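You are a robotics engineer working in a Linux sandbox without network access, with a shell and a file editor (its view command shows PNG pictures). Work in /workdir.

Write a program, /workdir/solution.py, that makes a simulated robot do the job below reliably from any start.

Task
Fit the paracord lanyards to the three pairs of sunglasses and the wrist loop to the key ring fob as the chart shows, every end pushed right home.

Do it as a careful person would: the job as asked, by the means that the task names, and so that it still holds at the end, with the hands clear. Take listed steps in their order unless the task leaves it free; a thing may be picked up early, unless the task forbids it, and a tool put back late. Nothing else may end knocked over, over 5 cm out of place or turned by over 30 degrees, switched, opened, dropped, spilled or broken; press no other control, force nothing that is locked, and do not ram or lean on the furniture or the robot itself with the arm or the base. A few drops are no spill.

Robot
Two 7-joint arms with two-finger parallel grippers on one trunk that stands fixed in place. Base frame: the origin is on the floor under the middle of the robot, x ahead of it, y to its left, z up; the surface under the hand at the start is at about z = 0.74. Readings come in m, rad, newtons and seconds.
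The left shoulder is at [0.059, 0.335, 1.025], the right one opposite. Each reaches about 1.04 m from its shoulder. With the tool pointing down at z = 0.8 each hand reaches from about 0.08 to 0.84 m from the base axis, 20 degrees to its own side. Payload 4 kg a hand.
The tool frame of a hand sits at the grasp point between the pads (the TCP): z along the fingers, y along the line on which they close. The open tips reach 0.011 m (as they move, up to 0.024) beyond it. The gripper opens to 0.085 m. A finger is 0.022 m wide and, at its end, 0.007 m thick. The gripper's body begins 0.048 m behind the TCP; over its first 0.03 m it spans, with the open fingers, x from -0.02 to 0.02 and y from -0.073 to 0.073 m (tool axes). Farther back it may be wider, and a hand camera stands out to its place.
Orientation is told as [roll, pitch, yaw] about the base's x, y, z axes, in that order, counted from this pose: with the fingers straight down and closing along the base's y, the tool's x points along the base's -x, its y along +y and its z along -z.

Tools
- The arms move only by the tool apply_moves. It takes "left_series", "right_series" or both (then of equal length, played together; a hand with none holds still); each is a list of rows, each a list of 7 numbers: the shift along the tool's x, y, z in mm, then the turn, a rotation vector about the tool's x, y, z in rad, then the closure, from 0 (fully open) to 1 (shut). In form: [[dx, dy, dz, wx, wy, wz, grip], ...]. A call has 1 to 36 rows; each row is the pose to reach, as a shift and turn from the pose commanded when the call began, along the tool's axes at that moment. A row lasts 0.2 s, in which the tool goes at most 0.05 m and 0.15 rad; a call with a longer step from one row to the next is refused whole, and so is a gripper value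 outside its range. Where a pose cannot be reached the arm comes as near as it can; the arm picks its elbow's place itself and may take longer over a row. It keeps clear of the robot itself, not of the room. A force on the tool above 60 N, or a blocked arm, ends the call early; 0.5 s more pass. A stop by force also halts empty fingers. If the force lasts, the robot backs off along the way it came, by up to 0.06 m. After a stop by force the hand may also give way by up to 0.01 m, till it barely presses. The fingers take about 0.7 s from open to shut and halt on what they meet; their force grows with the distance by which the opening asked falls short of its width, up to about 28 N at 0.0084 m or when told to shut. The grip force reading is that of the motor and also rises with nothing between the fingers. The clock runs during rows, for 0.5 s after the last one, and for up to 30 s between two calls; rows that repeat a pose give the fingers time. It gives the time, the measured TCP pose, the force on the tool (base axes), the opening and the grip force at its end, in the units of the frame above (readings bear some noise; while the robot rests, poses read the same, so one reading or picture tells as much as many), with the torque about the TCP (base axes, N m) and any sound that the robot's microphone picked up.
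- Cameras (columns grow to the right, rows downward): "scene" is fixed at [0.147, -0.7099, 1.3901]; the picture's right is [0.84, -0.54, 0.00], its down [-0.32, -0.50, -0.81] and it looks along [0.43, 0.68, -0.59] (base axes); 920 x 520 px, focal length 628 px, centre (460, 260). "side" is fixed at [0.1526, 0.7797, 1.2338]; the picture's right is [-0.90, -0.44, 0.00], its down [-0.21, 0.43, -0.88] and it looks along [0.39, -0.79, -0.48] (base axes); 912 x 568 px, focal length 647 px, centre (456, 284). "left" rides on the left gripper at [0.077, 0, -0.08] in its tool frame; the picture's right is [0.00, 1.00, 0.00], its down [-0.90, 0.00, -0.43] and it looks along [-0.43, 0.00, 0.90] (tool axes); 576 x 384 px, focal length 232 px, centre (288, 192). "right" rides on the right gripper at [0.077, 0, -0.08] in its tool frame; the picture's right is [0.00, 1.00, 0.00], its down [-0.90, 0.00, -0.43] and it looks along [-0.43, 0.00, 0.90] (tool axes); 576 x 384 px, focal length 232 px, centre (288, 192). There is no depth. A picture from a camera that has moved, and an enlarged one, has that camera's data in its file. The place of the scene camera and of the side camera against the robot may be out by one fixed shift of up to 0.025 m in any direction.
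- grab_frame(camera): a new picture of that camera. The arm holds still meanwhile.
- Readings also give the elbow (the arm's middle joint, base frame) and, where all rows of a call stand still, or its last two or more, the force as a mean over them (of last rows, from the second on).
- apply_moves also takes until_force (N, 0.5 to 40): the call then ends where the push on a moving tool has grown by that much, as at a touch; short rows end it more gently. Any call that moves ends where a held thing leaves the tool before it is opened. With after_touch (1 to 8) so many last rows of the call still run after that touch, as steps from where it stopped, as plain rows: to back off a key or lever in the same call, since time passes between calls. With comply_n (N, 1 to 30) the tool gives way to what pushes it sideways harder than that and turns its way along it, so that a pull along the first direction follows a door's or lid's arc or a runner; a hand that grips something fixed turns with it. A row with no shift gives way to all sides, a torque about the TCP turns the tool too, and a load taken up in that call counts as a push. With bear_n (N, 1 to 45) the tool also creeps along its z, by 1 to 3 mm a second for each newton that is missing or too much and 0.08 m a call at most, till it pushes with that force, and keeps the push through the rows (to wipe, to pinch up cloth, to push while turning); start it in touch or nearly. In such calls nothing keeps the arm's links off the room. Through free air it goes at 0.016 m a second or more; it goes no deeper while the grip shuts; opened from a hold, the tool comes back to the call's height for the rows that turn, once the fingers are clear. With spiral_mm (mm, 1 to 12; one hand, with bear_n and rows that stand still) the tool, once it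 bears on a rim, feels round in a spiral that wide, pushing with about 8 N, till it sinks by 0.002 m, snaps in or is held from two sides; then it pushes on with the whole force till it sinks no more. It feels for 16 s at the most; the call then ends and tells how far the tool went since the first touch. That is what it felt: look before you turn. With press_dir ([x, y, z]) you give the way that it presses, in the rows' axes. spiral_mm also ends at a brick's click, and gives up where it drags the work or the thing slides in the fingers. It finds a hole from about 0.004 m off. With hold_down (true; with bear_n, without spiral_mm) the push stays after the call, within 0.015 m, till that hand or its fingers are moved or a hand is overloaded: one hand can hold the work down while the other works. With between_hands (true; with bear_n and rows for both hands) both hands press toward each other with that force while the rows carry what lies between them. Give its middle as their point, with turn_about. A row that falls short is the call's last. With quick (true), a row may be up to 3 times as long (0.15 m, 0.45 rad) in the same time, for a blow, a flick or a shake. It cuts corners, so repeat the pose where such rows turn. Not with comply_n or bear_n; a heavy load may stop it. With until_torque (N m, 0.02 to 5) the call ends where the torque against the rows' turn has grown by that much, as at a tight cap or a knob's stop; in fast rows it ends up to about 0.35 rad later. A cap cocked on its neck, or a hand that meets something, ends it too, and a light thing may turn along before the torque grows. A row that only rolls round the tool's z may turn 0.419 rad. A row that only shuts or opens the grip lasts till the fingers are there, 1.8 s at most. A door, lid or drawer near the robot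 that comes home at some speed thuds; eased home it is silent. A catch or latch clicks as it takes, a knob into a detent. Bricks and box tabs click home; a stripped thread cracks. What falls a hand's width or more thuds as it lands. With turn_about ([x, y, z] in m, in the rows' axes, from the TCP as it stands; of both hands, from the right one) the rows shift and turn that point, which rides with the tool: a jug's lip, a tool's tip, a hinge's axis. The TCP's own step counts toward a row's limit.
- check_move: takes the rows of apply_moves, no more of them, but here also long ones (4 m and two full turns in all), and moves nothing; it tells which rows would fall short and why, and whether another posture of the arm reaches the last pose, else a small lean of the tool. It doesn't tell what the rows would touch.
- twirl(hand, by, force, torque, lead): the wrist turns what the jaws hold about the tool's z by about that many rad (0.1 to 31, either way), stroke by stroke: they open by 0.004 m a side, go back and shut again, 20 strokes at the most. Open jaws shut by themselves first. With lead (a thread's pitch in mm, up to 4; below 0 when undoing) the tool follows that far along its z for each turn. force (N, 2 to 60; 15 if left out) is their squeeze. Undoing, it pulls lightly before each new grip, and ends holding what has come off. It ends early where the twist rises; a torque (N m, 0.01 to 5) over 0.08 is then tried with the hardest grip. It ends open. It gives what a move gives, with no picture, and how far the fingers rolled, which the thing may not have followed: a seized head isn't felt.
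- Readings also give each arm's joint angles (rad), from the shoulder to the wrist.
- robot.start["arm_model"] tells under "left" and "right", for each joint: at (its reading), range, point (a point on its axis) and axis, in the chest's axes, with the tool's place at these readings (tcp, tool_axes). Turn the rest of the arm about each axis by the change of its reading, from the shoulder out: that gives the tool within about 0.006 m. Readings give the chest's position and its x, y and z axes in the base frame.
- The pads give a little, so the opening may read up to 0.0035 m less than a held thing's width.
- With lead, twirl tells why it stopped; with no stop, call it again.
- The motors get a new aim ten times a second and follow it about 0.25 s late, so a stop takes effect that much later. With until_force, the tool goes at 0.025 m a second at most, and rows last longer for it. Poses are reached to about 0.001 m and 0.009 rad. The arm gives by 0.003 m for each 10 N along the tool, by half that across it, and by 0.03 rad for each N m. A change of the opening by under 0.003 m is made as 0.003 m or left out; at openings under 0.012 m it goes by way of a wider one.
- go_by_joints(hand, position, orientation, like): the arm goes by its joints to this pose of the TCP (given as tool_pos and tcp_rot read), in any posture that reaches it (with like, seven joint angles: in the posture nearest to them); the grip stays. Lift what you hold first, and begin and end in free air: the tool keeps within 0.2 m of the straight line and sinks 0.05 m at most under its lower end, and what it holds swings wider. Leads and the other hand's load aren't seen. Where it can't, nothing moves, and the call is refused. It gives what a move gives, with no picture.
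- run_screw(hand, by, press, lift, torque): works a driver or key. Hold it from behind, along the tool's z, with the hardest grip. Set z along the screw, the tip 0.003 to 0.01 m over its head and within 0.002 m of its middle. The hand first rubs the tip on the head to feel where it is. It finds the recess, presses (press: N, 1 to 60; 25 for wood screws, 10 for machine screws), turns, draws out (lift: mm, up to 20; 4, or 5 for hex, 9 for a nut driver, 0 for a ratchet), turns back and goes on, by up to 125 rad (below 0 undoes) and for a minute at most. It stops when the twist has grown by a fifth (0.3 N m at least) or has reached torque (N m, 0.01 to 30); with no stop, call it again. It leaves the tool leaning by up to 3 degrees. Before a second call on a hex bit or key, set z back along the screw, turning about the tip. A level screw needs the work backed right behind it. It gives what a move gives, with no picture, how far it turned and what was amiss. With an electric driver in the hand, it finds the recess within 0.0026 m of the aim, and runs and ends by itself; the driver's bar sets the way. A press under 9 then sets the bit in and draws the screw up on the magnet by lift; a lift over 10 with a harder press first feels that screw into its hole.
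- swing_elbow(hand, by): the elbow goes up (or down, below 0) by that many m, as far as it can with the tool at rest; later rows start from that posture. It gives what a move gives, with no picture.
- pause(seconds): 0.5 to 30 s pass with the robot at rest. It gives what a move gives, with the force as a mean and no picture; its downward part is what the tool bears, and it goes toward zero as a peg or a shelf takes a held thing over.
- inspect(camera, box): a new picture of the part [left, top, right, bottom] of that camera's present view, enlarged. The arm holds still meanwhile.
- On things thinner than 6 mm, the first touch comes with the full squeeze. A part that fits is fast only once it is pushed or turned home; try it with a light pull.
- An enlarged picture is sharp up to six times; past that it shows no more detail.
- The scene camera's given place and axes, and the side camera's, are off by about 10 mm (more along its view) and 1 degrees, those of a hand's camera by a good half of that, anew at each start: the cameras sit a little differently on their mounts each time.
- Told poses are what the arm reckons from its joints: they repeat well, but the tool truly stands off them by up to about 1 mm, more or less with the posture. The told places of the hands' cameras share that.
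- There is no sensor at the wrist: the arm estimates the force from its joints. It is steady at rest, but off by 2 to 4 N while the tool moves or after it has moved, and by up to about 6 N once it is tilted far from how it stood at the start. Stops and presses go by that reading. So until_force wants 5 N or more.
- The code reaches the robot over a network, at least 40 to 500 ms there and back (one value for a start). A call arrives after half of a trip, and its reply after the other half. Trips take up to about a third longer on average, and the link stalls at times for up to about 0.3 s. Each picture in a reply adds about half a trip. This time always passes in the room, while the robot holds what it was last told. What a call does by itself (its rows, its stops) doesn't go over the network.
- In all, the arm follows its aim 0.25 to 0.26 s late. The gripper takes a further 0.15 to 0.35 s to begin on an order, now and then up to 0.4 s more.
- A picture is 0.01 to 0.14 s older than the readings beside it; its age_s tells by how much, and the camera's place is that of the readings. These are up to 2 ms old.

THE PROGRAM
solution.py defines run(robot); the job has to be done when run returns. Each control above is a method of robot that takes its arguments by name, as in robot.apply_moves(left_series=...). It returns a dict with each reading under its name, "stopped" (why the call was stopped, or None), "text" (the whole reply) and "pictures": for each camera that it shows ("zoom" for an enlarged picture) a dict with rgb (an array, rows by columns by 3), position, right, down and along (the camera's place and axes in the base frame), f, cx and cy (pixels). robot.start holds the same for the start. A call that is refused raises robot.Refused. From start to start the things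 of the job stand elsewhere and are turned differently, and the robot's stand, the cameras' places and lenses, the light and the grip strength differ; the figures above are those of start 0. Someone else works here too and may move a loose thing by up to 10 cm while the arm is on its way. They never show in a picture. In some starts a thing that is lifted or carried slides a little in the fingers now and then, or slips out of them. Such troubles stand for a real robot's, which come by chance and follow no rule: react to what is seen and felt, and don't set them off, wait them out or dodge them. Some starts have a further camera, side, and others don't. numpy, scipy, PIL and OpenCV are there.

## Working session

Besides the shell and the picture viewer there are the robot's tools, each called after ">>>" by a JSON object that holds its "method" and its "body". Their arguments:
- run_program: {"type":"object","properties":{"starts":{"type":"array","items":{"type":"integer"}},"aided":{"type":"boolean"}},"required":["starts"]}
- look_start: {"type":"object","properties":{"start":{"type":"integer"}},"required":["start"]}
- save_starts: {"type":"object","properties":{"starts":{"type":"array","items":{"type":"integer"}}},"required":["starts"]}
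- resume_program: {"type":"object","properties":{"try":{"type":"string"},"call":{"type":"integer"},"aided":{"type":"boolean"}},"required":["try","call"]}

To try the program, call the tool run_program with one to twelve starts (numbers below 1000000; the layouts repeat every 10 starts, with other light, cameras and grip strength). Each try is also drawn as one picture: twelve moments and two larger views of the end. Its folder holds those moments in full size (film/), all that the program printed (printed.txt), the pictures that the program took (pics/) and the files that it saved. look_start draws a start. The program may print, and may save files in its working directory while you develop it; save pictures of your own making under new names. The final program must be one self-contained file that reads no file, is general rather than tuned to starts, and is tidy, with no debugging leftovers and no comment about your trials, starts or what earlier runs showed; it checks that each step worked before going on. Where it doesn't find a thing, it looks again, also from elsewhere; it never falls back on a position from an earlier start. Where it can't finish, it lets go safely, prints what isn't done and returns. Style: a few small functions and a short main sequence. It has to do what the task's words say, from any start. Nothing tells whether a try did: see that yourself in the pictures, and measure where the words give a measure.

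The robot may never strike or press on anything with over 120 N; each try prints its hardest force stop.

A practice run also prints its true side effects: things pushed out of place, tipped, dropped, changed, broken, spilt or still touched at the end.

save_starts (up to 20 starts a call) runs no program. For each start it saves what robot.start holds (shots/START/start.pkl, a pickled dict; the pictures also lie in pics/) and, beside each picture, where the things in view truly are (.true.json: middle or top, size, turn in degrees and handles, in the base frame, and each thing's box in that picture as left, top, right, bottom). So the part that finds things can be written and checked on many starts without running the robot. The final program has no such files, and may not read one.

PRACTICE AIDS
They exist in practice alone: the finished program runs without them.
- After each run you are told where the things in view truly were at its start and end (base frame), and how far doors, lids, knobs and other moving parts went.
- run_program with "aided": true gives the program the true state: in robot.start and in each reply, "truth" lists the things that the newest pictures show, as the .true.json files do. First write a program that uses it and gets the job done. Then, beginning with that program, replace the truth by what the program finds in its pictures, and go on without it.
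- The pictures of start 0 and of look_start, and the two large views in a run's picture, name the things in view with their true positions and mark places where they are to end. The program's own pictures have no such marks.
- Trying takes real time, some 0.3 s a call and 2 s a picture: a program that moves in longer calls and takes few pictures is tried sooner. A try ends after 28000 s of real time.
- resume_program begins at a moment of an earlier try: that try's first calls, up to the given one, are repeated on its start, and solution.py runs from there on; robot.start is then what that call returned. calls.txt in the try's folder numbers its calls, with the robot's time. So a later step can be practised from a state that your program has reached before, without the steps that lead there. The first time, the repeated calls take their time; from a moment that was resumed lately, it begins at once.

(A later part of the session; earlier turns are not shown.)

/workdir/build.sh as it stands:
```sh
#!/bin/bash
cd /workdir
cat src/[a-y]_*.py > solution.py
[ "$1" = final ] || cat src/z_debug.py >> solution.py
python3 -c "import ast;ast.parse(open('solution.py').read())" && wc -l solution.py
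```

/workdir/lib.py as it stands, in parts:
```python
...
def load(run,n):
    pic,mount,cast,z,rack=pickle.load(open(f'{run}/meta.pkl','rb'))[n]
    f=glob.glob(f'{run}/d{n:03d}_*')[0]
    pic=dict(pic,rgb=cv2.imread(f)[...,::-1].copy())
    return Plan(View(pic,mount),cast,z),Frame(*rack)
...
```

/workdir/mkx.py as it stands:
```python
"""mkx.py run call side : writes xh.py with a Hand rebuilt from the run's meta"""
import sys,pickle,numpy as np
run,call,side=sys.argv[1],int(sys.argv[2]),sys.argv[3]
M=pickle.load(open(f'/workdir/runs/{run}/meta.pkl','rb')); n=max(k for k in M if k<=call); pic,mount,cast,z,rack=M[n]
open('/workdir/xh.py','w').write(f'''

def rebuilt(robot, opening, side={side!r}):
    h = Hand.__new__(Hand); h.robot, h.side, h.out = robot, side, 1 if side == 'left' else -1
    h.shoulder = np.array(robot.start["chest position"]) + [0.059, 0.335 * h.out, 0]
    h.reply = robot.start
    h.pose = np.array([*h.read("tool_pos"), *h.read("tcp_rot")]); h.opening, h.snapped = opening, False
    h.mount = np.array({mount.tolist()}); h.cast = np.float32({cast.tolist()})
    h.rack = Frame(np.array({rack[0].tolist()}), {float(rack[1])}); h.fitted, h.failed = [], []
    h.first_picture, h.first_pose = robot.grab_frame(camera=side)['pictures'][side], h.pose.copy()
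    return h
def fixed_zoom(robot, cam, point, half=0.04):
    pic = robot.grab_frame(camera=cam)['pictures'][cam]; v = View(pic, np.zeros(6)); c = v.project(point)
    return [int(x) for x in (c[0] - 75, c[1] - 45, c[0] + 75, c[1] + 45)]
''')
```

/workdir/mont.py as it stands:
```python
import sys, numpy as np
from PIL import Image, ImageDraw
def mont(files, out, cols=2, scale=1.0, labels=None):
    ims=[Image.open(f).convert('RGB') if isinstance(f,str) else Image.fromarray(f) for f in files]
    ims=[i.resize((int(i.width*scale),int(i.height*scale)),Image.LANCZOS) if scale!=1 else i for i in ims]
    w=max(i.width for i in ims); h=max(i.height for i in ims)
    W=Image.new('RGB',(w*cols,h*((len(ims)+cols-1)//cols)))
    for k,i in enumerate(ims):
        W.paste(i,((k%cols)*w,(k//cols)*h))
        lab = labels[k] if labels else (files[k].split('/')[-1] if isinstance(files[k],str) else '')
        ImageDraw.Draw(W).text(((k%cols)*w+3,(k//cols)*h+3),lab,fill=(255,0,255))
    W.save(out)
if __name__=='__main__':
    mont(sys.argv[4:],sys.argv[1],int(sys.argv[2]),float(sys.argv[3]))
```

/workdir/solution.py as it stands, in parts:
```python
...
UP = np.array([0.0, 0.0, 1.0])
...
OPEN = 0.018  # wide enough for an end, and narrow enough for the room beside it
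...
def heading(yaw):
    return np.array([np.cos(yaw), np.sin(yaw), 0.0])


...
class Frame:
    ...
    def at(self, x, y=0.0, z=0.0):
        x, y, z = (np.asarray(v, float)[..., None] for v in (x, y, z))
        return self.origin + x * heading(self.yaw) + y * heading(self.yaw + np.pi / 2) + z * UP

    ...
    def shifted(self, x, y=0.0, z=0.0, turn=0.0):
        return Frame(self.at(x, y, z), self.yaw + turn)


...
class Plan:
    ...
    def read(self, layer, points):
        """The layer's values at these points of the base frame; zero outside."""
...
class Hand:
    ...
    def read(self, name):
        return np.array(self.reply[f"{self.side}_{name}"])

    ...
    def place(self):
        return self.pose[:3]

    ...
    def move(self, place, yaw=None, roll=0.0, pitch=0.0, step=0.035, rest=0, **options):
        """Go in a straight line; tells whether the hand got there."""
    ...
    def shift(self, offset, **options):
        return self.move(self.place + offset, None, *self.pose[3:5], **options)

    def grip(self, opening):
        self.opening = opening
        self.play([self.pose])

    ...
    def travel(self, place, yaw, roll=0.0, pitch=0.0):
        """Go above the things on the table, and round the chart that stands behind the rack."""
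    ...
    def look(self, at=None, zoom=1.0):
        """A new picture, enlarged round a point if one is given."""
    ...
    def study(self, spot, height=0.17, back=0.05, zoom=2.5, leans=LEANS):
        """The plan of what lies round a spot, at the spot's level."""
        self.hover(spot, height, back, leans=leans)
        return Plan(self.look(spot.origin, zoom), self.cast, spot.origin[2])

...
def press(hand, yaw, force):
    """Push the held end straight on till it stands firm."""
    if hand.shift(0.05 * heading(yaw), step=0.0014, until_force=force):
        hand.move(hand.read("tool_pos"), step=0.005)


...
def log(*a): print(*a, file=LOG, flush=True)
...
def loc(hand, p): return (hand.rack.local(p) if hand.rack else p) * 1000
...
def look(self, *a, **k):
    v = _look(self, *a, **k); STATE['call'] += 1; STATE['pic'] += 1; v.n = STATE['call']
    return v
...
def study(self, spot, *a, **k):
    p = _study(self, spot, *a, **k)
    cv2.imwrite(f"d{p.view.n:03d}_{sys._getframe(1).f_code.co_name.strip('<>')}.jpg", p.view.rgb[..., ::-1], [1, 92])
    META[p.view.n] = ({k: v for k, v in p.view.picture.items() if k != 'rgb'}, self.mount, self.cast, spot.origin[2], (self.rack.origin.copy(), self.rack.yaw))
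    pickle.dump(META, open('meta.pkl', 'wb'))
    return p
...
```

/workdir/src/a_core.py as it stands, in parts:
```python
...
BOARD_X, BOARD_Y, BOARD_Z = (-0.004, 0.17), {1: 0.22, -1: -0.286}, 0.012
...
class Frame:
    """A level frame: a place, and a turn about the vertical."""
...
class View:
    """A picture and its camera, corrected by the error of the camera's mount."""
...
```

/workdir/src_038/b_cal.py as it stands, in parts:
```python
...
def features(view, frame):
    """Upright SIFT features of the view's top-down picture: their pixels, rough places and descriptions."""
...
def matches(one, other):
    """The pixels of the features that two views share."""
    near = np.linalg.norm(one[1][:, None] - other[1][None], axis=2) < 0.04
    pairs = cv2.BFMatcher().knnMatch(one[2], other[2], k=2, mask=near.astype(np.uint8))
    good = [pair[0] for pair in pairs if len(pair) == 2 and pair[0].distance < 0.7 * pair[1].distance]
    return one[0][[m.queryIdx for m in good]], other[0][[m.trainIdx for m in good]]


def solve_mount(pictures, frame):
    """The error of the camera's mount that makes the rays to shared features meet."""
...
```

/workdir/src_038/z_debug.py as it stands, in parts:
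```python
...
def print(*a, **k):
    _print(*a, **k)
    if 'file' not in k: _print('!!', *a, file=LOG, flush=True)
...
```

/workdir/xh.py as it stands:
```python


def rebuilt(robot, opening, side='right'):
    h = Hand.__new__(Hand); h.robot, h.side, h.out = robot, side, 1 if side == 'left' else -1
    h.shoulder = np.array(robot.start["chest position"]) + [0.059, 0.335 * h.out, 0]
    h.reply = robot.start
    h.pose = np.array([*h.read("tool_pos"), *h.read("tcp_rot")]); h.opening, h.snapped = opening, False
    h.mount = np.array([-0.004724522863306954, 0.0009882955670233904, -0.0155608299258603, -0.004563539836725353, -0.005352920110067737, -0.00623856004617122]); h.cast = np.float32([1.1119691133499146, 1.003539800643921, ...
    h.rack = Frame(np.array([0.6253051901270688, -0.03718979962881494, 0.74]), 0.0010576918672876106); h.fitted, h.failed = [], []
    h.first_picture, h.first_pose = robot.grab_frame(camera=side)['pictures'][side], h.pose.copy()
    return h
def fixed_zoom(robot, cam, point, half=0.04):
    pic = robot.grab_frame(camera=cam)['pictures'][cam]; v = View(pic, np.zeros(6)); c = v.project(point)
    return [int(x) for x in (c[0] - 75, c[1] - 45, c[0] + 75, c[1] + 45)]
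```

```bash
cd /workdir && python3 mkx.py 039_start205 470 right && cat > x.py <<'E'

def run(robot):
    h = rebuilt(robot, 0.0); ims = []
    l = rebuilt(robot, OPEN, 'left'); l.mount = np.zeros(6)
    target = h.rack.at(-0.005, -0.2415, 0.02)
    h.pose[:3] = h.rack.at(-0.0111, -0.2398, 0.0395)
    l.travel(h.rack.at(-0.01, 0.0, 0.16), 0.0)
    l.move(h.rack.at(-0.01, -0.02, 0.12), 1.571, 0, 0)
    def snap():
        r = robot.inspect(camera='scene', box=fixed_zoom(robot, 'scene', target))['pictures']['zoom']['rgb']
        ims.append(cv2.resize(r, (600, 360))); ims.append(cv2.resize(h.look(h.rack.at(-0.012, -0.2415, 0.02), 4).rgb, (540, 360)))
        log(h.reply['t'], loc(h, h.read('tool_pos')), h.read('force'), h.read('width'))
    snap()
    h.move(h.rack.at(-0.017, -0.2402, 0.0395), step=0.005, rest=1); snap()
    for k in range(4):
        h.shift(0.001 * UP); h.shift(0.006 * heading(0), step=0.001, rest=1); snap()
        if h.snapped: break
        h.shift(-0.006 * heading(0), step=0.003, rest=1)
    while len(ims) % 4: ims += [ims[-2] * 0, ims[-1] * 0]
    cv2.imwrite('m.jpg', np.vstack([np.hstack(ims[k:k + 4]) for k in range(0, len(ims), 4)])[..., ::-1])
E
sed -i '/l = rebuilt/d; /l.travel/d; /l.move/d' x.py; ./build.sh; cat xh.py x.py >> solution.py
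```

```text
1210 solution.py
```

>>> {"method": "resume_program", "body": {"try": "039_start205", "call": 478}}

```text
start 205: the program ran to its end; ended at 839 s after 32 calls; force stops 0; side effects: yellow cord w a is still touched; picture: runs/040_start205/film.png
truly, at the start (base frame, m): orange lanyard cord middle [0.685, 0.345, 0.743]; orange cord sleeve middle [0.836, 0.35, 0.746], turned -87.0 degrees; orange cord plug middle [0.537, 0.335, 0.746], turned -87.0 degrees; orange lanyard cord middle [0.768, 0.278, 0.743]; orange cord plug middle [0.621, 0.303, 0.746], turned -100.0 degrees; orange cord sleeve middle [0.916, 0.25, 0.746], turned -100.0 degrees; blue lanyard cord middle [0.699, 0.242, 0.743]; blue cord sleeve middle [0.85, 0.243, 0.746], turned -90.0 degrees; blue cord plug middle [0.55, 0.244, 0.746], turned -90.0 degrees; blue lanyard cord middle [0.672, 0.202, 0.743]; blue cord plug middle [0.524, 0.213, 0.746], turned -94.0 degrees; blue cord sleeve middle [0.822, 0.19, 0.746], turned -94.0 degrees; green lanyard cord middle [0.84, -0.351, 0.744]; green cord sleeve middle [0.883, -0.44, 0.746], turned -107.0 degrees; green cord plug middle [0.932, -0.297, 0.746], turned 84.0 degrees; green lanyard cord middle [0.691, -0.366, 0.743]
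truly, at the end (base frame, m): orange lanyard cord middle [0.545, 0.148, 0.752]; orange cord sleeve middle [0.617, 0.168, 0.78], turned -24.0 degrees; orange cord plug middle [0.621, 0.123, 0.76], turned 91.0 degrees; orange lanyard cord middle [0.554, 0.084, 0.751]; orange cord plug middle [0.621, 0.098, 0.76], turned 92.0 degrees; orange cord sleeve middle [0.614, 0.056, 0.78], turned 88.0 degrees; blue lanyard cord middle [0.544, -0.001, 0.752]; blue cord sleeve middle [0.614, 0.017, 0.78], turned -65.0 degrees; blue cord plug middle [0.621, -0.025, 0.76], turned 91.0 degrees; blue lanyard cord middle [0.555, -0.066, 0.751]; blue cord plug middle [0.621, -0.05, 0.76], turned 92.0 degrees; blue cord sleeve middle [0.616, -0.095, 0.779], turned 98.0 degrees; green lanyard cord middle [0.57, -0.213, 0.753]; green cord sleeve middle [0.621, -0.247, 0.779], turned 95.0 degrees; green cord plug middle [0.621, -0.197, 0.76], turned -97.0 degrees; green lanyard cord middle [0.562, -0.178, 0.751]
```

```bash
cd /workdir && cut -c1-180 runs/040_start205/log.txt
```

```text
817.1 [ -15.8 -240.4   38.8] [-11.3  -1.8   4.9] 0.0121
818.9 [ -16.6 -240.3   38.5] [-1.3 -0.9  0.8] 0.0121
   c5 t822 move r [ -15.8 -240.6   39.3] err [4.8 0.4 1.2] yaw-0.06 w12.1 F [-12.4  -2.6   2.3] 
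822.3 [ -15.8 -240.6   39.3] [-12.4  -2.6   2.3] 0.0121
   c9 t827 move r [ -15.9 -240.6   40.2] err [4.9 0.4 1.3] yaw-0.06 w12.1 F [-9.6 -0.7  1.5] 
827.1 [ -15.9 -240.6   40.2] [-9.6 -0.7  1.5] 0.0121
   c13 t832 move r [ -15.6 -240.2   41.4] err [4.6 0.  1.1] yaw-0.06 w12.1 F [-10.4  -1.3   3.8] 
831.9 [ -15.6 -240.2   41.4] [-10.4  -1.3   3.8] 0.0121
   c17 t837 move r [ -15.7 -240.5   42.8] err [4.7 0.3 0.7] yaw-0.06 w12.1 F [-10.3  -1.8   2.4] 
836.7 [ -15.7 -240.5   42.8] [-10.3  -1.8   2.4] 0.0121
```

View /workdir/runs/040_start205/m.jpg

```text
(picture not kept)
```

```bash
cd /workdir && cat > x.py <<'E'

def run(robot):
    h = rebuilt(robot, 0.0); ims = []
    target = h.rack.at(-0.005, -0.2415, 0.02)
    h.pose[:3] = h.rack.at(-0.0111, -0.2398, 0.0395)
    def snap():
        ims.append(cv2.resize(h.look(h.rack.at(-0.012, -0.2415, 0.02), 5).rgb, (480, 320)))
        log(h.reply['t'], loc(h, h.read('tool_pos')), h.read('force'), h.read('width'))
    h.move(h.rack.at(-0.017, -0.2402, 0.0395), step=0.005, rest=1); snap()
    for yaw in (0.0, 0.04):
        h.move(h.rack.at(-0.017, -0.2415 - 0.02 * yaw, 0.0405), h.rack.yaw + yaw, rest=1); snap()
        h.shift(0.008 * heading(0), step=0.001, rest=1); snap()
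        if h.snapped: break
        h.shift(-0.008 * heading(0), step=0.003, rest=1)
    cv2.imwrite('m.jpg', np.hstack(ims)[..., ::-1])
E
./build.sh; cat xh.py x.py >> solution.py
```

```text
1210 solution.py
```

>>> {"method": "resume_program", "body": {"try": "039_start205", "call": 478}}

```text
start 205: the program ran to its end; ended at 829 s after 13 calls; force stops 0; side effects: yellow cord w a is still touched; picture: runs/041_start205/film.png
truly, at the start (base frame, m): orange lanyard cord middle [0.685, 0.345, 0.743]; orange cord sleeve middle [0.836, 0.35, 0.746], turned -87.0 degrees; orange cord plug middle [0.537, 0.335, 0.746], turned -87.0 degrees; orange lanyard cord middle [0.768, 0.278, 0.743]; orange cord plug middle [0.621, 0.303, 0.746], turned -100.0 degrees; orange cord sleeve middle [0.916, 0.25, 0.746], turned -100.0 degrees; blue lanyard cord middle [0.699, 0.242, 0.743]; blue cord sleeve middle [0.85, 0.243, 0.746], turned -90.0 degrees; blue cord plug middle [0.55, 0.244, 0.746], turned -90.0 degrees; blue lanyard cord middle [0.672, 0.202, 0.743]; blue cord plug middle [0.524, 0.213, 0.746], turned -94.0 degrees; blue cord sleeve middle [0.822, 0.19, 0.746], turned -94.0 degrees; green lanyard cord middle [0.84, -0.351, 0.744]; green cord sleeve middle [0.883, -0.44, 0.746], turned -107.0 degrees; green cord plug middle [0.932, -0.297, 0.746], turned 84.0 degrees; green lanyard cord middle [0.691, -0.366, 0.743]
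truly, at the end (base frame, m): orange lanyard cord middle [0.545, 0.148, 0.752]; orange cord sleeve middle [0.617, 0.168, 0.78], turned -24.0 degrees; orange cord plug middle [0.621, 0.123, 0.76], turned 91.0 degrees; orange lanyard cord middle [0.554, 0.084, 0.751]; orange cord plug middle [0.621, 0.098, 0.76], turned 92.0 degrees; orange cord sleeve middle [0.614, 0.056, 0.78], turned 88.0 degrees; blue lanyard cord middle [0.544, -0.001, 0.752]; blue cord sleeve middle [0.614, 0.017, 0.78], turned -65.0 degrees; blue cord plug middle [0.621, -0.025, 0.76], turned 91.0 degrees; blue lanyard cord middle [0.555, -0.066, 0.751]; blue cord plug middle [0.621, -0.05, 0.76], turned 92.0 degrees; blue cord sleeve middle [0.616, -0.095, 0.779], turned 98.0 degrees; green lanyard cord middle [0.57, -0.213, 0.753]; green cord sleeve middle [0.621, -0.247, 0.779], turned 95.0 degrees; green cord plug middle [0.621, -0.197, 0.76], turned -97.0 degrees; green lanyard cord middle [0.562, -0.178, 0.751]
```

```bash
cd /workdir && cut -c1-180 runs/041_start205/log.txt
```

```text
818.5 [ -16.7 -240.4   38.4] [-0.3  0.   0.8] 0.0121
819.6 [ -16.8 -241.8   39.8] [-0.1 -1.1  1.4] 0.0121
   c5 t822 move r [ -15.2 -241.9   39.4] err [6.2 0.4 1.1] yaw0.00 w12.1 F [-12.2  -1.6   3.7] 
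822.3 [ -15.2 -241.9   39.4] [-12.2  -1.6   3.7] 0.0121
824.9 [ -17.3 -242.6   39.1] [ 0.  -0.2  1.3] 0.0121
   c10 t828 move r [ -15.  -242.1   39.2] err [ 6.  -0.2  1.3] yaw0.04 w12.1 F [-12.4  -0.8   4.6] 
827.6 [ -15.  -242.1   39.2] [-12.4  -0.8   4.6] 0.0121
```

```bash
cd /workdir && python3 - <<'E'
import cv2,numpy as np
a=cv2.imread('runs/041_start205/m.jpg'); b=cv2.resize(cv2.imread('runs/039_start205/h469.jpg'),(480,320))
c=cv2.imread('runs/040_start205/m.jpg')[0:360,0:600][100:320,270:510]; c=cv2.resize(c,None,fx=3,fy=3,interpolation=cv2.INTER_CUBIC)
d=cv2.imread('runs/039_start205/d503_see_block.jpg')[50:270,160:400]; d=cv2.resize(d,None,fx=3,fy=3,interpolation=cv2.INTER_CUBIC)
top=np.hstack([b,a[:,:960]]); cv2.imwrite('v/m.png',np.vstack([top,np.hstack([c,d])]))
E
grep -h -A4 'push_home (.*yellow' runs/039_start20[0-4]/log.txt | grep -v 'push_home\|--' | cut -c1-150 | head -24
```

```text
   held [ 1.1 -0.3] h20.0
   c434 t819 move r [ -31.5 -241.6   40.1] err [0.1 0.  0.2] yaw0.00 w12.0 F [ 1.7  1.3 -0.1] 
c434 < line_up F[ -31.4 -241.5   40.3]0
   c437 t825 move r [ -19.5 -241.2   40.1] err [ 5.1 -0.2  1.4] yaw0.00 w12.0 F [-8.5  0.5  0.1] 
   held [-1.4 -0.4] h20.0
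   c454 t853 move r [ -28.5 -267.    40.4] err [-0.7  0.6 -0.1] yaw0.00 w12.0 F [ 2.2 -0.2 -0.7] 
c454 < line_up F[ -29.2 -266.5   40.3]0
   c457 t860 move r [ -17.1 -266.5   40.2] err [4.9 0.1 1.3] yaw0.00 w12.0 F [-9.7  0.8  1.7] 
   held [0.1 0.7] h19.8
   c420 t817 move r [ -30.3 -242.4   39.9] err [-0.4  0.1  0.2] yaw-0.00 w12.2 F [-0.6  1.2  0.8] 
c420 < line_up F[ -30.7 -242.3   40.1]0
   c423 t824 move r [ -19.  -242.7   39.5] err [5.3 0.3 1.8] yaw-0.00 w12.2 F [-11.6   0.5   0.1] 
   held [1.1 0.8] h20.1
   c440 t853 move r [ -31.1 -268.    40.3] err [-0.4  0.1  0.1] yaw-0.00 w12.2 F [-1.2  0.3  0.4] 
c440 < line_up F[ -31.5 -267.9   40.4]0
   c443 t859 move r [ -20.3 -267.7   40.3] err [ 5.8 -0.2  1.3] yaw-0.00 w12.2 F [-11.1   2.1   1.7] 
   held [0.9 0. ] h18.6
   c411 t691 move r [ -30.7 -242.    38.4] err [-0.6 -0.3  0.5] yaw0.00 w12.0 F [-0.7 -0.9  1.4] 
c411 < line_up F[ -31.4 -242.3   38.9]0
   c414 t697 move r [ -19.5 -242.    37.8] err [ 5.2 -0.3  2.3] yaw0.00 w12.0 F [-10.4  -0.7   1.3] 
   held [-1.7 -0. ] h19.7
   c431 t722 move r [ -27.7 -266.5   39.9] err [-0.6 -0.1  0.1] yaw0.00 w12.0 F [-0.7  0.6  0.4] 
c431 < line_up F[ -28.3 -266.6   40. ]0
   c434 t727 move r [ -13.7 -266.6   40.6] err [2.4 0.1 0.6] yaw0.00 w12.0 F [-6.3  2.4  0.9]  heard: snap
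```

View /workdir/v/m.png

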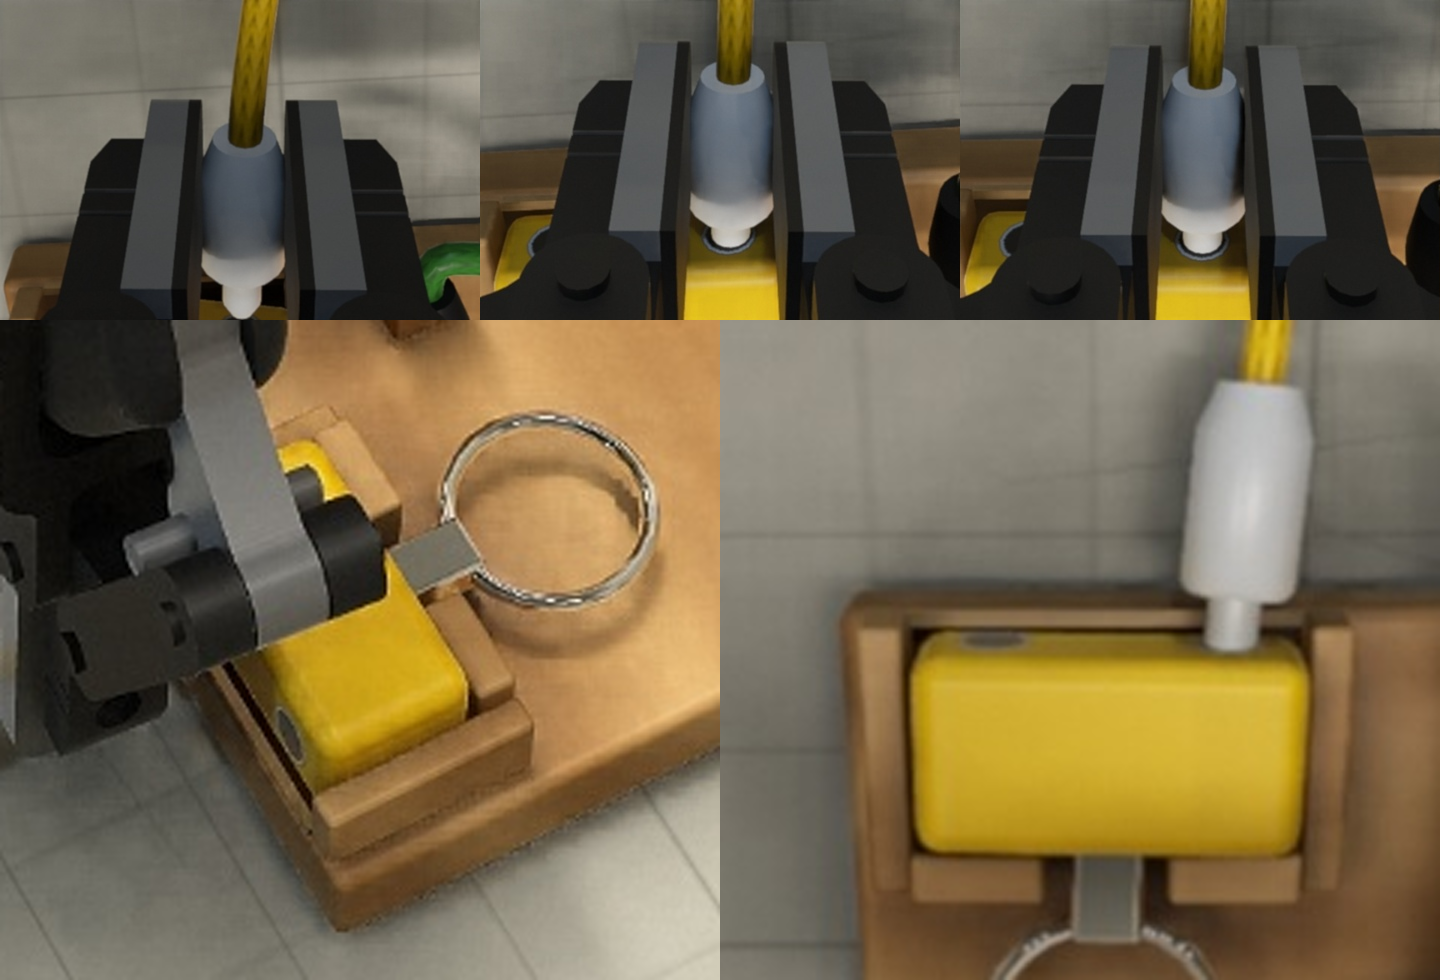

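```bash
cd /workdir && grep -A7 'push_home (.*green plug' runs/039_start205/log.txt | cut -c1-150; cat > x.py <<'E'

def run(robot):
    h = rebuilt(robot, 0.0); ims = []
    h.pose[:3] = h.rack.at(-0.0111, -0.2398, 0.0395)
    def snap():
        ims.append(cv2.resize(h.look(h.rack.at(-0.012, -0.2415, 0.02), 5).rgb, (480, 320)))
        log(h.reply['t'], loc(h, h.read('tool_pos')), h.read('force'), h.read('width'))
    h.move(h.rack.at(-0.017, -0.2402, 0.0395), step=0.005, rest=1)
    h.move(h.rack.at(-0.017, -0.2415, 0.0405), h.rack.yaw, rest=1); snap()
    h.shift(0.006 * heading(0), step=0.001, rest=1)
    for k in range(8):
        h.shift(0.0015 * heading(0), step=0.001, rest=2)
        if h.snapped: break
    snap()
    cv2.imwrite('m.jpg', np.hstack(ims)[..., ::-1])
E
./build.sh; cat xh.py x.py >> solution.py
```

```text
c324 > push_home (left green plug, F[  -0.1 -136.2   20.3]0, 19.9)
   held [-3.3  0.8] h19.9
   c327 t567 move r [ -28.6 -137.2   40.2] err [0.4 0.2 0. ] yaw0.00 w12.1 F [-0.6 -0.8  0.9] 
c327 < line_up F[ -28.3 -137.    40.2]0
   c329 t570 move r [ -19.7 -136.6   39.4] err [ 2.5 -0.4  0.8] yaw0.00 w12.1 F [-5.9 -0.1 -0.2] 
   c330 t572 move r [ -16.8 -136.5   39.9] err [ 5.6 -0.5  1.5] yaw0.00 w12.1 F [-11.9  -1.1   0.5] 
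   c331 t574 move r [ -12.8 -136.8   40.8] err [51.6 -0.1  0.6] yaw0.01 w12.1 F [-4.4  0.3 -0.3]  heard: snap stopped in row 7 (right hand): FORCE
c333 < fit_first_end left green plug
--
c406 > push_home (right green plug, F[  -0.3 -161.5   20.3]-1, 19.8)
   held [-2.1  0.6] h19.8
   c409 t704 move r [ -30.2 -161.6   40.4] err [ 0.5 -0.1 -0.3] yaw-0.01 w12.5 F [-0.4  0.9  1.2] 
c409 < line_up F[ -29.7 -161.7   40.1]-1
   c412 t710 move r [ -17.6 -161.6   40. ] err [ 4.9 -0.4  1.3] yaw-0.01 w12.1 F [-10.8  -0.4   0.2] 
   c413 t712 move r [ -12.7 -161.7   40.8] err [50.  -1.   0.5] yaw-0.01 w12.1 F [-2.5 -0.8 -0.8]  heard: snap stopped in row 8 (right hand): FORCE
c415 < fit_first_end right green plug
c415 > fit_second_end (right green sleeve, right green plug)
1210 solution.py
```

>>> {"method": "resume_program", "body": {"try": "039_start205", "call": 478}}

```text
start 205: the program ran to its end; ended at 826 s after 9 calls; force stops 0; side effects: yellow cord w a is still touched; picture: runs/042_start205/film.png
truly, at the start (base frame, m): orange lanyard cord middle [0.685, 0.345, 0.743]; orange cord sleeve middle [0.836, 0.35, 0.746], turned -87.0 degrees; orange cord plug middle [0.537, 0.335, 0.746], turned -87.0 degrees; orange lanyard cord middle [0.768, 0.278, 0.743]; orange cord plug middle [0.621, 0.303, 0.746], turned -100.0 degrees; orange cord sleeve middle [0.916, 0.25, 0.746], turned -100.0 degrees; blue lanyard cord middle [0.699, 0.242, 0.743]; blue cord sleeve middle [0.85, 0.243, 0.746], turned -90.0 degrees; blue cord plug middle [0.55, 0.244, 0.746], turned -90.0 degrees; blue lanyard cord middle [0.672, 0.202, 0.743]; blue cord plug middle [0.524, 0.213, 0.746], turned -94.0 degrees; blue cord sleeve middle [0.822, 0.19,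 0.746], turned -94.0 degrees; green lanyard cord middle [0.84, -0.351, 0.744]; green cord sleeve middle [0.883, -0.44, 0.746], turned -107.0 degrees; green cord plug middle [0.932, -0.297, 0.746], turned 84.0 degrees; green lanyard cord middle [0.691, -0.366, 0.743]
truly, at the end (base frame, m): orange lanyard cord middle [0.545, 0.148, 0.752]; orange cord sleeve middle [0.617, 0.168, 0.78], turned -24.0 degrees; orange cord plug middle [0.621, 0.123, 0.76], turned 91.0 degrees; orange lanyard cord middle [0.554, 0.084, 0.751]; orange cord plug middle [0.621, 0.098, 0.76], turned 92.0 degrees; orange cord sleeve middle [0.614, 0.056, 0.78], turned 88.0 degrees; blue lanyard cord middle [0.544, -0.001, 0.752]; blue cord sleeve middle [0.614, 0.017, 0.78], turned -65.0 degrees; blue cord plug middle [0.621, -0.025, 0.76], turned 91.0 degrees; blue lanyard cord middle [0.555, -0.066, 0.751]; blue cord plug middle [0.621, -0.05, 0.76], turned 92.0 degrees; blue cord sleeve middle [0.616, -0.095, 0.779], turned 98.0 degrees; green lanyard cord middle [0.57, -0.213, 0.753]; green cord sleeve middle [0.621, -0.247, 0.779], turned 95.0 degrees; green cord plug middle [0.621, -0.197, 0.76], turned -97.0 degrees; green lanyard cord middle [0.562, -0.178, 0.751]
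```

```bash
cd /workdir && cut -c1-180 runs/042_start205/log.txt
```

```text
819.5 [ -16.8 -241.9   39.8] [-0.2 -1.3  0.8] 0.0121
   c4 t822 move r [ -15.6 -241.8   39.4] err [4.6 0.3 1.1] yaw0.00 w12.1 F [-10.   -2.7   2.4] 
   c5 t823 move r [ -15.  -241.8   39.2] err [5.5 0.3 1.3] yaw0.00 w12.1 F [-12.   -2.6   2.6] 
   c6 t825 move r [ -14.8 -241.7   39.1] err [6.8 0.2 1.4] yaw0.00 w12.1 F [-12.6  -2.7   2.7] 
   c7 t826 move r [ -11.1 -241.8   38.9] err [4.6 0.3 1.6] yaw0.00 w12.1 F [-11.2  -2.7   2.4]  heard: snap
826.0 [ -11.1 -241.8   38.9] [-11.2  -2.7   2.4] 0.0121
```

```bash
cd /workdir && cat > x.py <<'E'

def run(robot):
    h = rebuilt(robot, 0.0); ims = []
    h.pose[:3] = h.rack.at(-0.0111, -0.2398, 0.0395)
    def snap():
        ims.append(cv2.resize(h.look(h.rack.at(-0.005, -0.2415, 0.02), 3).rgb, (480, 320)))
        log(h.reply['t'], loc(h, h.read('tool_pos')), h.read('force'), h.read('width'))
    h.move(h.rack.at(-0.017, -0.2402, 0.0395), step=0.005, rest=1)
    h.grip(OPEN); h.move(h.rack.at(-0.021, -0.2402, 0.0385), step=0.005); h.grip(0); h.shift(0.002 * UP); snap()
    for k in range(3):
        h.move(h.rack.at(-0.026 - 0.005 * k, -0.2402, 0.0385), step=0.001, rest=1); snap()
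    h.shift(0.05 * UP, step=0.015); h.grip(OPEN); h.shift(0.04 * UP)
    ims.append(cv2.resize(h.study(h.rack.shifted(0.011, -0.254, 0.028)).view.rgb, (480, 320))); ims.append(ims[0] * 0)
    cv2.imwrite('m.jpg', np.vstack([np.hstack(ims[:3]), np.hstack(ims[3:])])[..., ::-1])
E
./build.sh; cat xh.py x.py >> solution.py; ls runs/039_start205/pics | head -30 | tr '\n' ' '; ls runs/039_start205/pics | grep right | tr '\n' ' '; cat runs/039_start205/pics/$(ls runs/039_start205/pics | grep right.json | tail -1) | head -c 600
```

```text
1210 solution.py
000_left.json 000_left.png 000_right.json 000_right.png 000_scene.json 000_scene.png 000_side.json 000_side.png 005_left.json 005_left.png 008_left.json 008_left.png 012_left.json 012_left.png 014_left.json 014_left.png 016_left.json 016_left.png 019_left.json 019_left.png 021_left.json 021_left.png 024_left.json 024_left.png 028_zoom.json 028_zoom.png 034_zoom.json 034_zoom.png 036_zoom.json 036_zoom.png 000_right.json 000_right.png 280_right.json 280_right.png 282_right.json 282_right.png 284_right.json 284_right.png 287_right.json 287_right.png 289_right.json 289_right.png 291_right.json 291_right.png {"position": [0.6903, -0.2723, 0.9799], "right": [0.0, -1.0, -0.0021], "down": [-0.9026, -0.001, 0.4304], "along": [-0.4304, 0.0018, -0.9026], "f": 232.5, "cx": 288.0, "cy": 192.0, "age_s": 0.052}
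```

>>> {"method": "resume_program", "body": {"try": "039_start205", "call": 478}}

```text
start 205: the program ran to its end; ended at 834 s after 18 calls; force stops 0; side effects: none; picture: runs/043_start205/film.png
truly, at the start (base frame, m): orange lanyard cord middle [0.685, 0.345, 0.743]; orange cord sleeve middle [0.836, 0.35, 0.746], turned -87.0 degrees; orange cord plug middle [0.537, 0.335, 0.746], turned -87.0 degrees; orange lanyard cord middle [0.768, 0.278, 0.743]; orange cord plug middle [0.621, 0.303, 0.746], turned -100.0 degrees; orange cord sleeve middle [0.916, 0.25, 0.746], turned -100.0 degrees; blue lanyard cord middle [0.699, 0.242, 0.743]; blue cord sleeve middle [0.85, 0.243, 0.746], turned -90.0 degrees; blue cord plug middle [0.55, 0.244, 0.746], turned -90.0 degrees; blue lanyard cord middle [0.672, 0.202, 0.743]; blue cord plug middle [0.524, 0.213, 0.746], turned -94.0 degrees; blue cord sleeve middle [0.822, 0.19, 0.746], turned -94.0 degrees; green lanyard cord middle [0.84, -0.351, 0.744]; green cord sleeve middle [0.883, -0.44, 0.746], turned -107.0 degrees; green cord plug middle [0.932, -0.297, 0.746], turned 84.0 degrees; green lanyard cord middle [0.691, -0.366, 0.743]
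truly, at the end (base frame, m): orange lanyard cord middle [0.545, 0.148, 0.752]; orange cord sleeve middle [0.617, 0.168, 0.78], turned -24.0 degrees; orange cord plug middle [0.621, 0.123, 0.76], turned 91.0 degrees; orange lanyard cord middle [0.554, 0.084, 0.751]; orange cord plug middle [0.621, 0.098, 0.76], turned 92.0 degrees; orange cord sleeve middle [0.614, 0.056, 0.78], turned 88.0 degrees; blue lanyard cord middle [0.544, -0.001, 0.752]; blue cord sleeve middle [0.614, 0.017, 0.78], turned -65.0 degrees; blue cord plug middle [0.621, -0.025, 0.76], turned 91.0 degrees; blue lanyard cord middle [0.555, -0.066, 0.751]; blue cord plug middle [0.621, -0.05, 0.76], turned 92.0 degrees; blue cord sleeve middle [0.616, -0.095, 0.779], turned 98.0 degrees; green lanyard cord middle [0.57, -0.213, 0.753]; green cord sleeve middle [0.621, -0.247, 0.779], turned 94.0 degrees; green cord plug middle [0.621, -0.197, 0.76], turned -97.0 degrees; green lanyard cord middle [0.562, -0.178, 0.751]
```

View /workdir/runs/043_start205/m.jpg

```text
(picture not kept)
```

```bash
cd /workdir && cat > t_cal2.py <<'E'
from lib import *
def pics(run,side):
    fs=sorted(glob.glob(f'{run}/pics/*_{side}.json'))[1:][-6:]
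    out=[]
    for f in fs:
        d={k:np.array(v) if isinstance(v,list) else v for k,v in json.load(open(f)).items()}; d['rgb']=cv2.imread(f[:-4]+'png')[...,::-1].copy(); out.append(d)
    return out
if __name__=='__main__':
  for run in sorted(glob.glob('runs/039_*')):
    M=pickle.load(open(run+'/meta.pkl','rb')); rack=Frame(*M[min(M)][4])
    for side,out in (('left',1),('right',-1)):
        P=pics(run,side)
        if len(P)<6: print(run,side,len(P)); continue
        c=rack.shifted(0.02,BOARD_Y[out]-0.04*out)
        F=[features(View(p,np.zeros(6)),c) for p in P]
        m,n=solve_mount(P,c)
        print(run[5:],side[0],m*1000,n,[len(f[0]) for f in F],[len(matches(F[i],F[j])[0]) for i in range(6) for j in range(i)])
E
python3 t_cal2.py
```

```text
039_start200 l [ 0.3  4.2 -9.1 -1.8 -7.6  0.8] 609 [766, 610, 824, 851, 828, 847] [94, 152, 79, 121, 52, 140, 96, 58, 96, 56, 122, 76, 97, 109, 111]
039_start200 r [ -0.9   1.7 -12.3  14.6   5.3  -2.6] 570 [958, 761, 1025, 928, 930, 962] [129, 203, 99, 143, 68, 155, 75, 49, 64, 70, 115, 70, 83, 81, 50]
039_start201 l [ 1.9  3.   0.6 11.2  5.2  5. ] 447 [726, 576, 822, 804, 852, 791] [86, 165, 79, 121, 57, 117, 69, 45, 68, 38, 153, 76, 106, 86, 99]
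039_start201 r [ 0.5 -0.1  6.4 -1.5 -1.2  6.5] 571 [947, 742, 937, 868, 982, 930] [93, 199, 103, 106, 67, 138, 98, 75, 65, 58, 172, 79, 110, 106, 87]
039_start202 l [-3.  -0.  -4.5  4.9  3.6  1.2] 421 [702, 464, 725, 781, 709, 750] [69, 176, 81, 90, 54, 147, 65, 62, 47, 42, 131, 76, 112, 95, 69]
039_start202 r [ 3.2  3.5  1.1  1.1  1.  -6.1] 638 [848, 654, 911, 895, 893, 874] [102, 216, 119, 119, 67, 175, 98, 75, 74, 71, 142, 82, 135, 85, 74]
039_start203 l [-0.7  0.1 -5.3  0.1 -0.1 -1.2] 478 [925, 768, 973, 897, 900, 905] [96, 185, 88, 110, 76, 152, 64, 41, 59, 51, 129, 83, 114, 100, 88]
039_start203 r [  3.8  -1.8  -2.9 -10.3   0.    8.4] 431 [851, 626, 918, 888, 903, 869] [71, 161, 81, 97, 46, 141, 72, 54, 66, 55, 105, 60, 80, 79, 88]
039_start204 l [ 1.6  4.6  2.9  3.   3.9 -5.7] 410 [914, 856, 1021, 909, 955, 973] [66, 153, 63, 91, 43, 143, 61, 32, 47, 45, 112, 36, 73, 61, 65]
039_start204 r [ 9.3  2.5 -4.8 -8.7 -8.9  1.8] 479 [866, 576, 905, 869, 838, 966] [90, 177, 86, 111, 56, 155, 90, 58, 59, 60, 134, 67, 129, 121, 62]
039_start205 l [ -4.    4.7 -11.1  -0.2  -0.6  -4.5] 460 [902, 768, 937, 903, 954, 968] [79, 181, 108, 95, 53, 144, 67, 48, 83, 47, 132, 72, 95, 99, 65]
039_start205 r [  0.8  -2.6  -5.   -2.4 -13.7   7.9] 437 [786, 733, 734, 756, 758, 723] [109, 154, 87, 97, 72, 159, 84, 45, 71, 52, 95, 36, 76, 61, 46]
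039_start206 l [-0.5  1.1 -1.8 -3.6  3.  -8.5] 454 [824, 638, 882, 810, 830, 867] [93, 168, 99, 89, 52, 152, 65, 63, 86, 52, 128, 79, 106, 86, 78]
039_start206 r [-0.1 -0.5  3.3  2.4 13.4  7.4] 371 [958, 767, 1003, 942, 928, 1000] [69, 122, 62, 77, 43, 130, 50, 27, 42, 36, 94, 30, 88, 67, 45]
039_start207 l [-3.8  6.2 -3.7 -6.4 -5.8 -7.9] 513 [941, 833, 936, 959, 1016, 1014] [103, 189, 83, 101, 75, 179, 79, 51, 100, 61, 128, 88, 86, 100, 63]
039_start207 r [-4.4  2.2 -0.3  1.8  1.9  1.3] 378 [972, 785, 1073, 926, 944, 1038] [64, 130, 71, 82, 62, 136, 57, 26, 38, 35, 85, 48, 85, 65, 55]
039_start208 l [ 3.2  2.6  5.4 -0.8 -0.6 -5.4] 432 [748, 596, 841, 791, 797, 873] [85, 199, 80, 123, 50, 142, 93, 55, 65, 64, 152, 103, 104, 119, 111]
039_start208 r [-0.2 -0.7 -8.3  8.9 -5.  10.2] 494 [759, 463, 806, 769, 742, 768] [89, 161, 73, 120, 55, 157, 65, 37, 50, 43, 115, 59, 100, 73, 51]
039_start209 l [ -4.4  -2.6 -10.2   1.6   9.3   1.6] 512 [937, 828, 958, 879, 1001, 989] [113, 185, 72, 108, 41, 149, 89, 39, 105, 61, 115, 63, 110, 103, 77]
039_start209 r [ 0.4 -0.8  6.1  1.  -7.6  0.9] 489 [856, 632, 992, 869, 927, 857] [78, 151, 84, 94, 52, 138, 68, 47, 51, 51, 125, 62, 89, 70, 99]
```

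```bash
cd /workdir && for r in 200:391 202:238 206:230 205:426; do s=${r%:*}; c=${r#*:}; grep -B3 -A5 "^c$c > push_home" runs/039_start$s/log.txt | cut -c1-140; t=$(grep -A2 "^c$c > push_home" runs/039_start$s/log.txt | tail -1 | grep -o ' t[0-9]*' | head -1 | tr -d ' t'); grep " \($((t-2))\|$((t-1))\|$t\)\.[0-9] s" runs/039_start$s/calls.txt | tr '\n' ';'; echo; done
```

```text
c385 < see_tip F[ -11.7 -198.2   40. ]0
c385 < see_socket F[ -11.7 -198.2   40. ]0
   c389 t733 move r [-119.  -330.3   25.5] err [-0.7 -0.3  0.2] yaw-1.58 w18.0 F [ 1.   1.4 -1.4] 
c391 > push_home (right green sleeve, F[ -11.7 -198.2   40. ]0, 19.6)
   held [-1.1 -0.7] h19.6
   c394 t742 move r [ -35.8 -197.4   59.9] err [-0.8 -0.1  0.1] yaw-0.00 w12.0 F [ 0.9  1.6 -0.3] 
c394 < line_up F[ -36.5 -197.5   60. ]0
   c395 t749 move r [ -11.7 -197.2   59.6] err [25.1 -0.3  0.4] yaw-0.00 w12.0 F [-0.6  1.1 -1.9]  stopped in row 29 (right hand): FORCE
c399 < see_tip F[  -2.2 -208.7   40. ]5
392 740.0 s apply_moves;393 740.3 s inspect;394 742.3 s apply_moves;
c232 < see_tip F[-14.2 197.5  40. ]0
c232 < see_socket F[-14.2 197.5  40. ]0
   c236 t399 move l [-73.5 326.6  25.7] err [-0.6 -0.2  0. ] yaw1.52 w17.6 F [-2.1  0.3  0.8] 
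c238 > push_home (left orange sleeve, F[-14.2 197.5  40. ]0, 19.7)
   held [ 0.6 -0.3] h19.7
   c241 t407 move l [-39.9 197.8  59.8] err [-0.9  0.1  0.3] yaw-0.01 w12.0 F [-0.5  1.2  1.1] 
c241 < line_up F[-40.8 197.9  60.1]0
   c242 t413 move l [-13.1 201.2  58.9] err [22.3 -3.3  1.2] yaw0.00 w12.0 F [-4.8  1.4  3.1]  stopped in row 29 (left hand): FORCE
c246 < see_tip F[ -3.2 209.4  40. ]-5
241 406.6 s apply_moves;
c224 < see_tip F[-13.5 198.3  40. ]0
c224 < see_socket F[-13.5 198.3  40. ]0
   c228 t439 move l [-72.5 287.8  24.9] err [ 0.7 -0.1  0.8] yaw1.53 w18.0 F [ 0.1 -0.3  2. ] 
c230 > push_home (left orange sleeve, F[-13.5 198.3  40. ]0, 19.2)
   held [-0.6 -0.6] h19.2
   c233 t448 move l [-39.3 198.9  59.3] err [0.3 0.1 0.3] yaw-0.01 w12.0 F [-1.4 -1.4  1.1] 
c233 < line_up F[-39.  199.   59.6]0
   c234 t455 move l [-13.4 198.6  58.8] err [24.4  0.3  0.8] yaw0.00 w12.0 F [-1.9 -1.   1.8]  stopped in row 30 (left hand): FORCE
c238 < see_tip F[ -3.6 209.7  40. ]-3
233 448.2 s apply_moves;
c420 < see_tip F[ -12.  -198.6   40. ]0
c420 < see_socket F[ -12.  -198.6   40. ]0
   c424 t726 move r [-126.4 -310.2   25.2] err [-1.2 -0.3  0.5] yaw-1.15 w17.9 F [-0.7  0.   1.5] 
c426 > push_home (right green sleeve, F[ -12.  -198.6   40. ]0, 19.2)
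   held [-1.6  0.9] h19.2
   c429 t734 move r [ -35.6 -199.    59.4] err [-0.9 -0.6  0.2] yaw0.00 w12.9 F [-3.1 -0.2  1.9] 
c429 < line_up F[ -36.4 -199.6   59.6]0
   c430 t740 move r [  -9.2 -198.5   59.5] err [22.7 -1.   0.1] yaw-0.00 w12.9 F [-4.4  0.2  2. ]  stopped in row 28 (right hand): FORCE
c434 < see_tip F[  -1.9 -211.7   40. ]7
430 733.6 s apply_moves;
```

```bash
cd /workdir && cat > x.py <<'E'

def run(robot):
    side = 'left' if robot.start['left_width'] < 0.015 else 'right'
    h = rebuilt(robot, 0.0, side); ims = []
    h.pose[3:5] = 0
    def snap():
        ims.append(h.look(h.place + 0.02 * heading(0) - 0.02 * UP, 6).rgb)
        log(h.reply['t'], h.read('tool_pos') * 1000, h.read('force'), h.read('width'), h.read('grasp_force'))
    p = h.place.copy(); h.shift(0.004 * heading(0), step=0.002, rest=1); snap()
    h.move(p + [0.004, 0.001 * h.out, 0.0003], step=0.002, rest=1)
    press(h, 0.0, 22); snap(); log('travel', (h.read('tool_pos') - p) * 1000, h.snapped)
    cv2.imwrite('m.jpg', np.hstack(ims)[..., ::-1])
E
python3 mkx.py 039_start202 240 left; ./build.sh; cat xh.py x.py >> solution.py
```

```text
1210 solution.py
```

>>> {"method": "resume_program", "body": {"try": "039_start202", "call": 241}}

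```text
start 202: the program ran to its end; ended at 416 s after 6 calls; force stops 0; side effects: orange cord l b is still touched; picture: runs/044_start202/film.png
truly, at the start (base frame, m): orange lanyard cord middle [0.556, 0.392, 0.743]; orange cord sleeve middle [0.707, 0.383, 0.746], turned -92.0 degrees; orange cord plug middle [0.407, 0.395, 0.746], turned -92.0 degrees; orange lanyard cord middle [0.633, 0.244, 0.743]; orange cord plug middle [0.484, 0.246, 0.746], turned -91.0 degrees; orange cord sleeve middle [0.784, 0.241, 0.746], turned -91.0 degrees; blue lanyard cord middle [0.555, 0.335, 0.743]; blue cord sleeve middle [0.704, 0.313, 0.746], turned -99.0 degrees; blue cord plug middle [0.408, 0.359, 0.746], turned -99.0 degrees; blue lanyard cord middle [0.623, 0.275, 0.743]; blue cord plug middle [0.474, 0.274, 0.746], turned -90.0 degrees; blue cord sleeve middle [0.773, 0.275, 0.746], turned -90.0 degrees; green lanyard cord middle [0.599, -0.287, 0.743]; green cord sleeve middle [0.75, -0.294, 0.746], turned -93.0 degrees; green cord plug middle [0.45, -0.279, 0.746], turned -93.0 degrees; green lanyard cord middle [0.541, -0.315, 0.743]
truly, at the end (base frame, m): orange lanyard cord middle [0.446, 0.196, 0.752]; orange cord sleeve middle [0.518, 0.218, 0.779], turned -175.0 degrees; orange cord plug middle [0.521, 0.173, 0.76], turned 92.0 degrees; orange lanyard cord middle [0.457, 0.137, 0.75]; orange cord plug middle [0.521, 0.148, 0.76], turned 92.0 degrees; orange cord sleeve middle [0.513, 0.107, 0.779], turned 120.0 degrees; blue lanyard cord middle [0.445, 0.051, 0.752]; blue cord sleeve middle [0.516, 0.069, 0.78], turned 65.0 degrees; blue cord plug middle [0.521, 0.025, 0.76], turned 90.0 degrees; blue lanyard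 cord middle [0.454, -0.013, 0.751]; blue cord plug middle [0.521, 0.001, 0.76], turned 90.0 degrees; blue cord sleeve middle [0.514, -0.042, 0.78], turned -137.0 degrees; green lanyard cord middle [0.599, -0.287, 0.743]; green cord sleeve middle [0.75, -0.294, 0.746], turned -93.0 degrees; green cord plug middle [0.45, -0.279, 0.746], turned -93.0 degrees; green lanyard cord middle [0.541, -0.315, 0.743]
```

>>> {"method": "resume_program", "body": {"try": "039_start206", "call": 233}}

```text
start 206: the program ran to its end; ended at 459 s after 6 calls; force stops 0; side effects: orange cord r b is still touched; picture: runs/045_start206/film.png
truly, at the start (base frame, m): orange lanyard cord middle [0.736, 0.337, 0.743]; orange cord sleeve middle [0.887, 0.332, 0.746], turned -91.0 degrees; orange cord plug middle [0.587, 0.337, 0.746], turned -91.0 degrees; orange lanyard cord middle [0.665, 0.403, 0.743]; orange cord plug middle [0.516, 0.402, 0.746], turned -90.0 degrees; orange cord sleeve middle [0.816, 0.403, 0.746], turned -90.0 degrees; blue lanyard cord middle [0.612, 0.378, 0.743]; blue cord sleeve middle [0.762, 0.365, 0.746], turned -96.0 degrees; blue cord plug middle [0.464, 0.395, 0.746], turned -96.0 degrees; blue lanyard cord middle [0.67, 0.311, 0.743]; blue cord plug middle [0.521, 0.315, 0.746], turned -92.0 degrees; blue cord sleeve middle [0.82, 0.304, 0.746], turned -92.0 degrees; green lanyard cord middle [0.657, -0.299, 0.743]; green cord sleeve middle [0.797, -0.352, 0.746], turned -111.0 degrees; green cord plug middle [0.518, -0.245, 0.746], turned -111.0 degrees; green lanyard cord middle [0.676, -0.301, 0.743]
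truly, at the end (base frame, m): orange lanyard cord middle [0.504, 0.187, 0.75]; orange cord sleeve middle [0.561, 0.159, 0.778], turned -128.0 degrees; orange cord plug middle [0.571, 0.199, 0.76], turned 91.0 degrees; orange lanyard cord middle [0.498, 0.234, 0.753]; orange cord plug middle [0.571, 0.224, 0.76], turned 91.0 degrees; orange cord sleeve middle [0.569, 0.27, 0.779], turned -7.0 degrees; blue lanyard cord middle [0.495, 0.102, 0.752]; blue cord sleeve middle [0.567, 0.12, 0.78], turned -65.0 degrees; blue cord plug middle [0.571, 0.076, 0.76], turned 90.0 degrees; blue lanyard cord middle [0.504, 0.039, 0.751]; blue cord plug middle [0.571, 0.051, 0.76], turned 90.0 degrees; blue cord sleeve middle [0.563, 0.008, 0.78], turned -100.0 degrees; green lanyard cord middle [0.657, -0.299, 0.743]; green cord sleeve middle [0.797, -0.352, 0.746], turned -111.0 degrees; green cord plug middle [0.518, -0.245, 0.746], turned -111.0 degrees; green lanyard cord middle [0.676, -0.301, 0.743]
```

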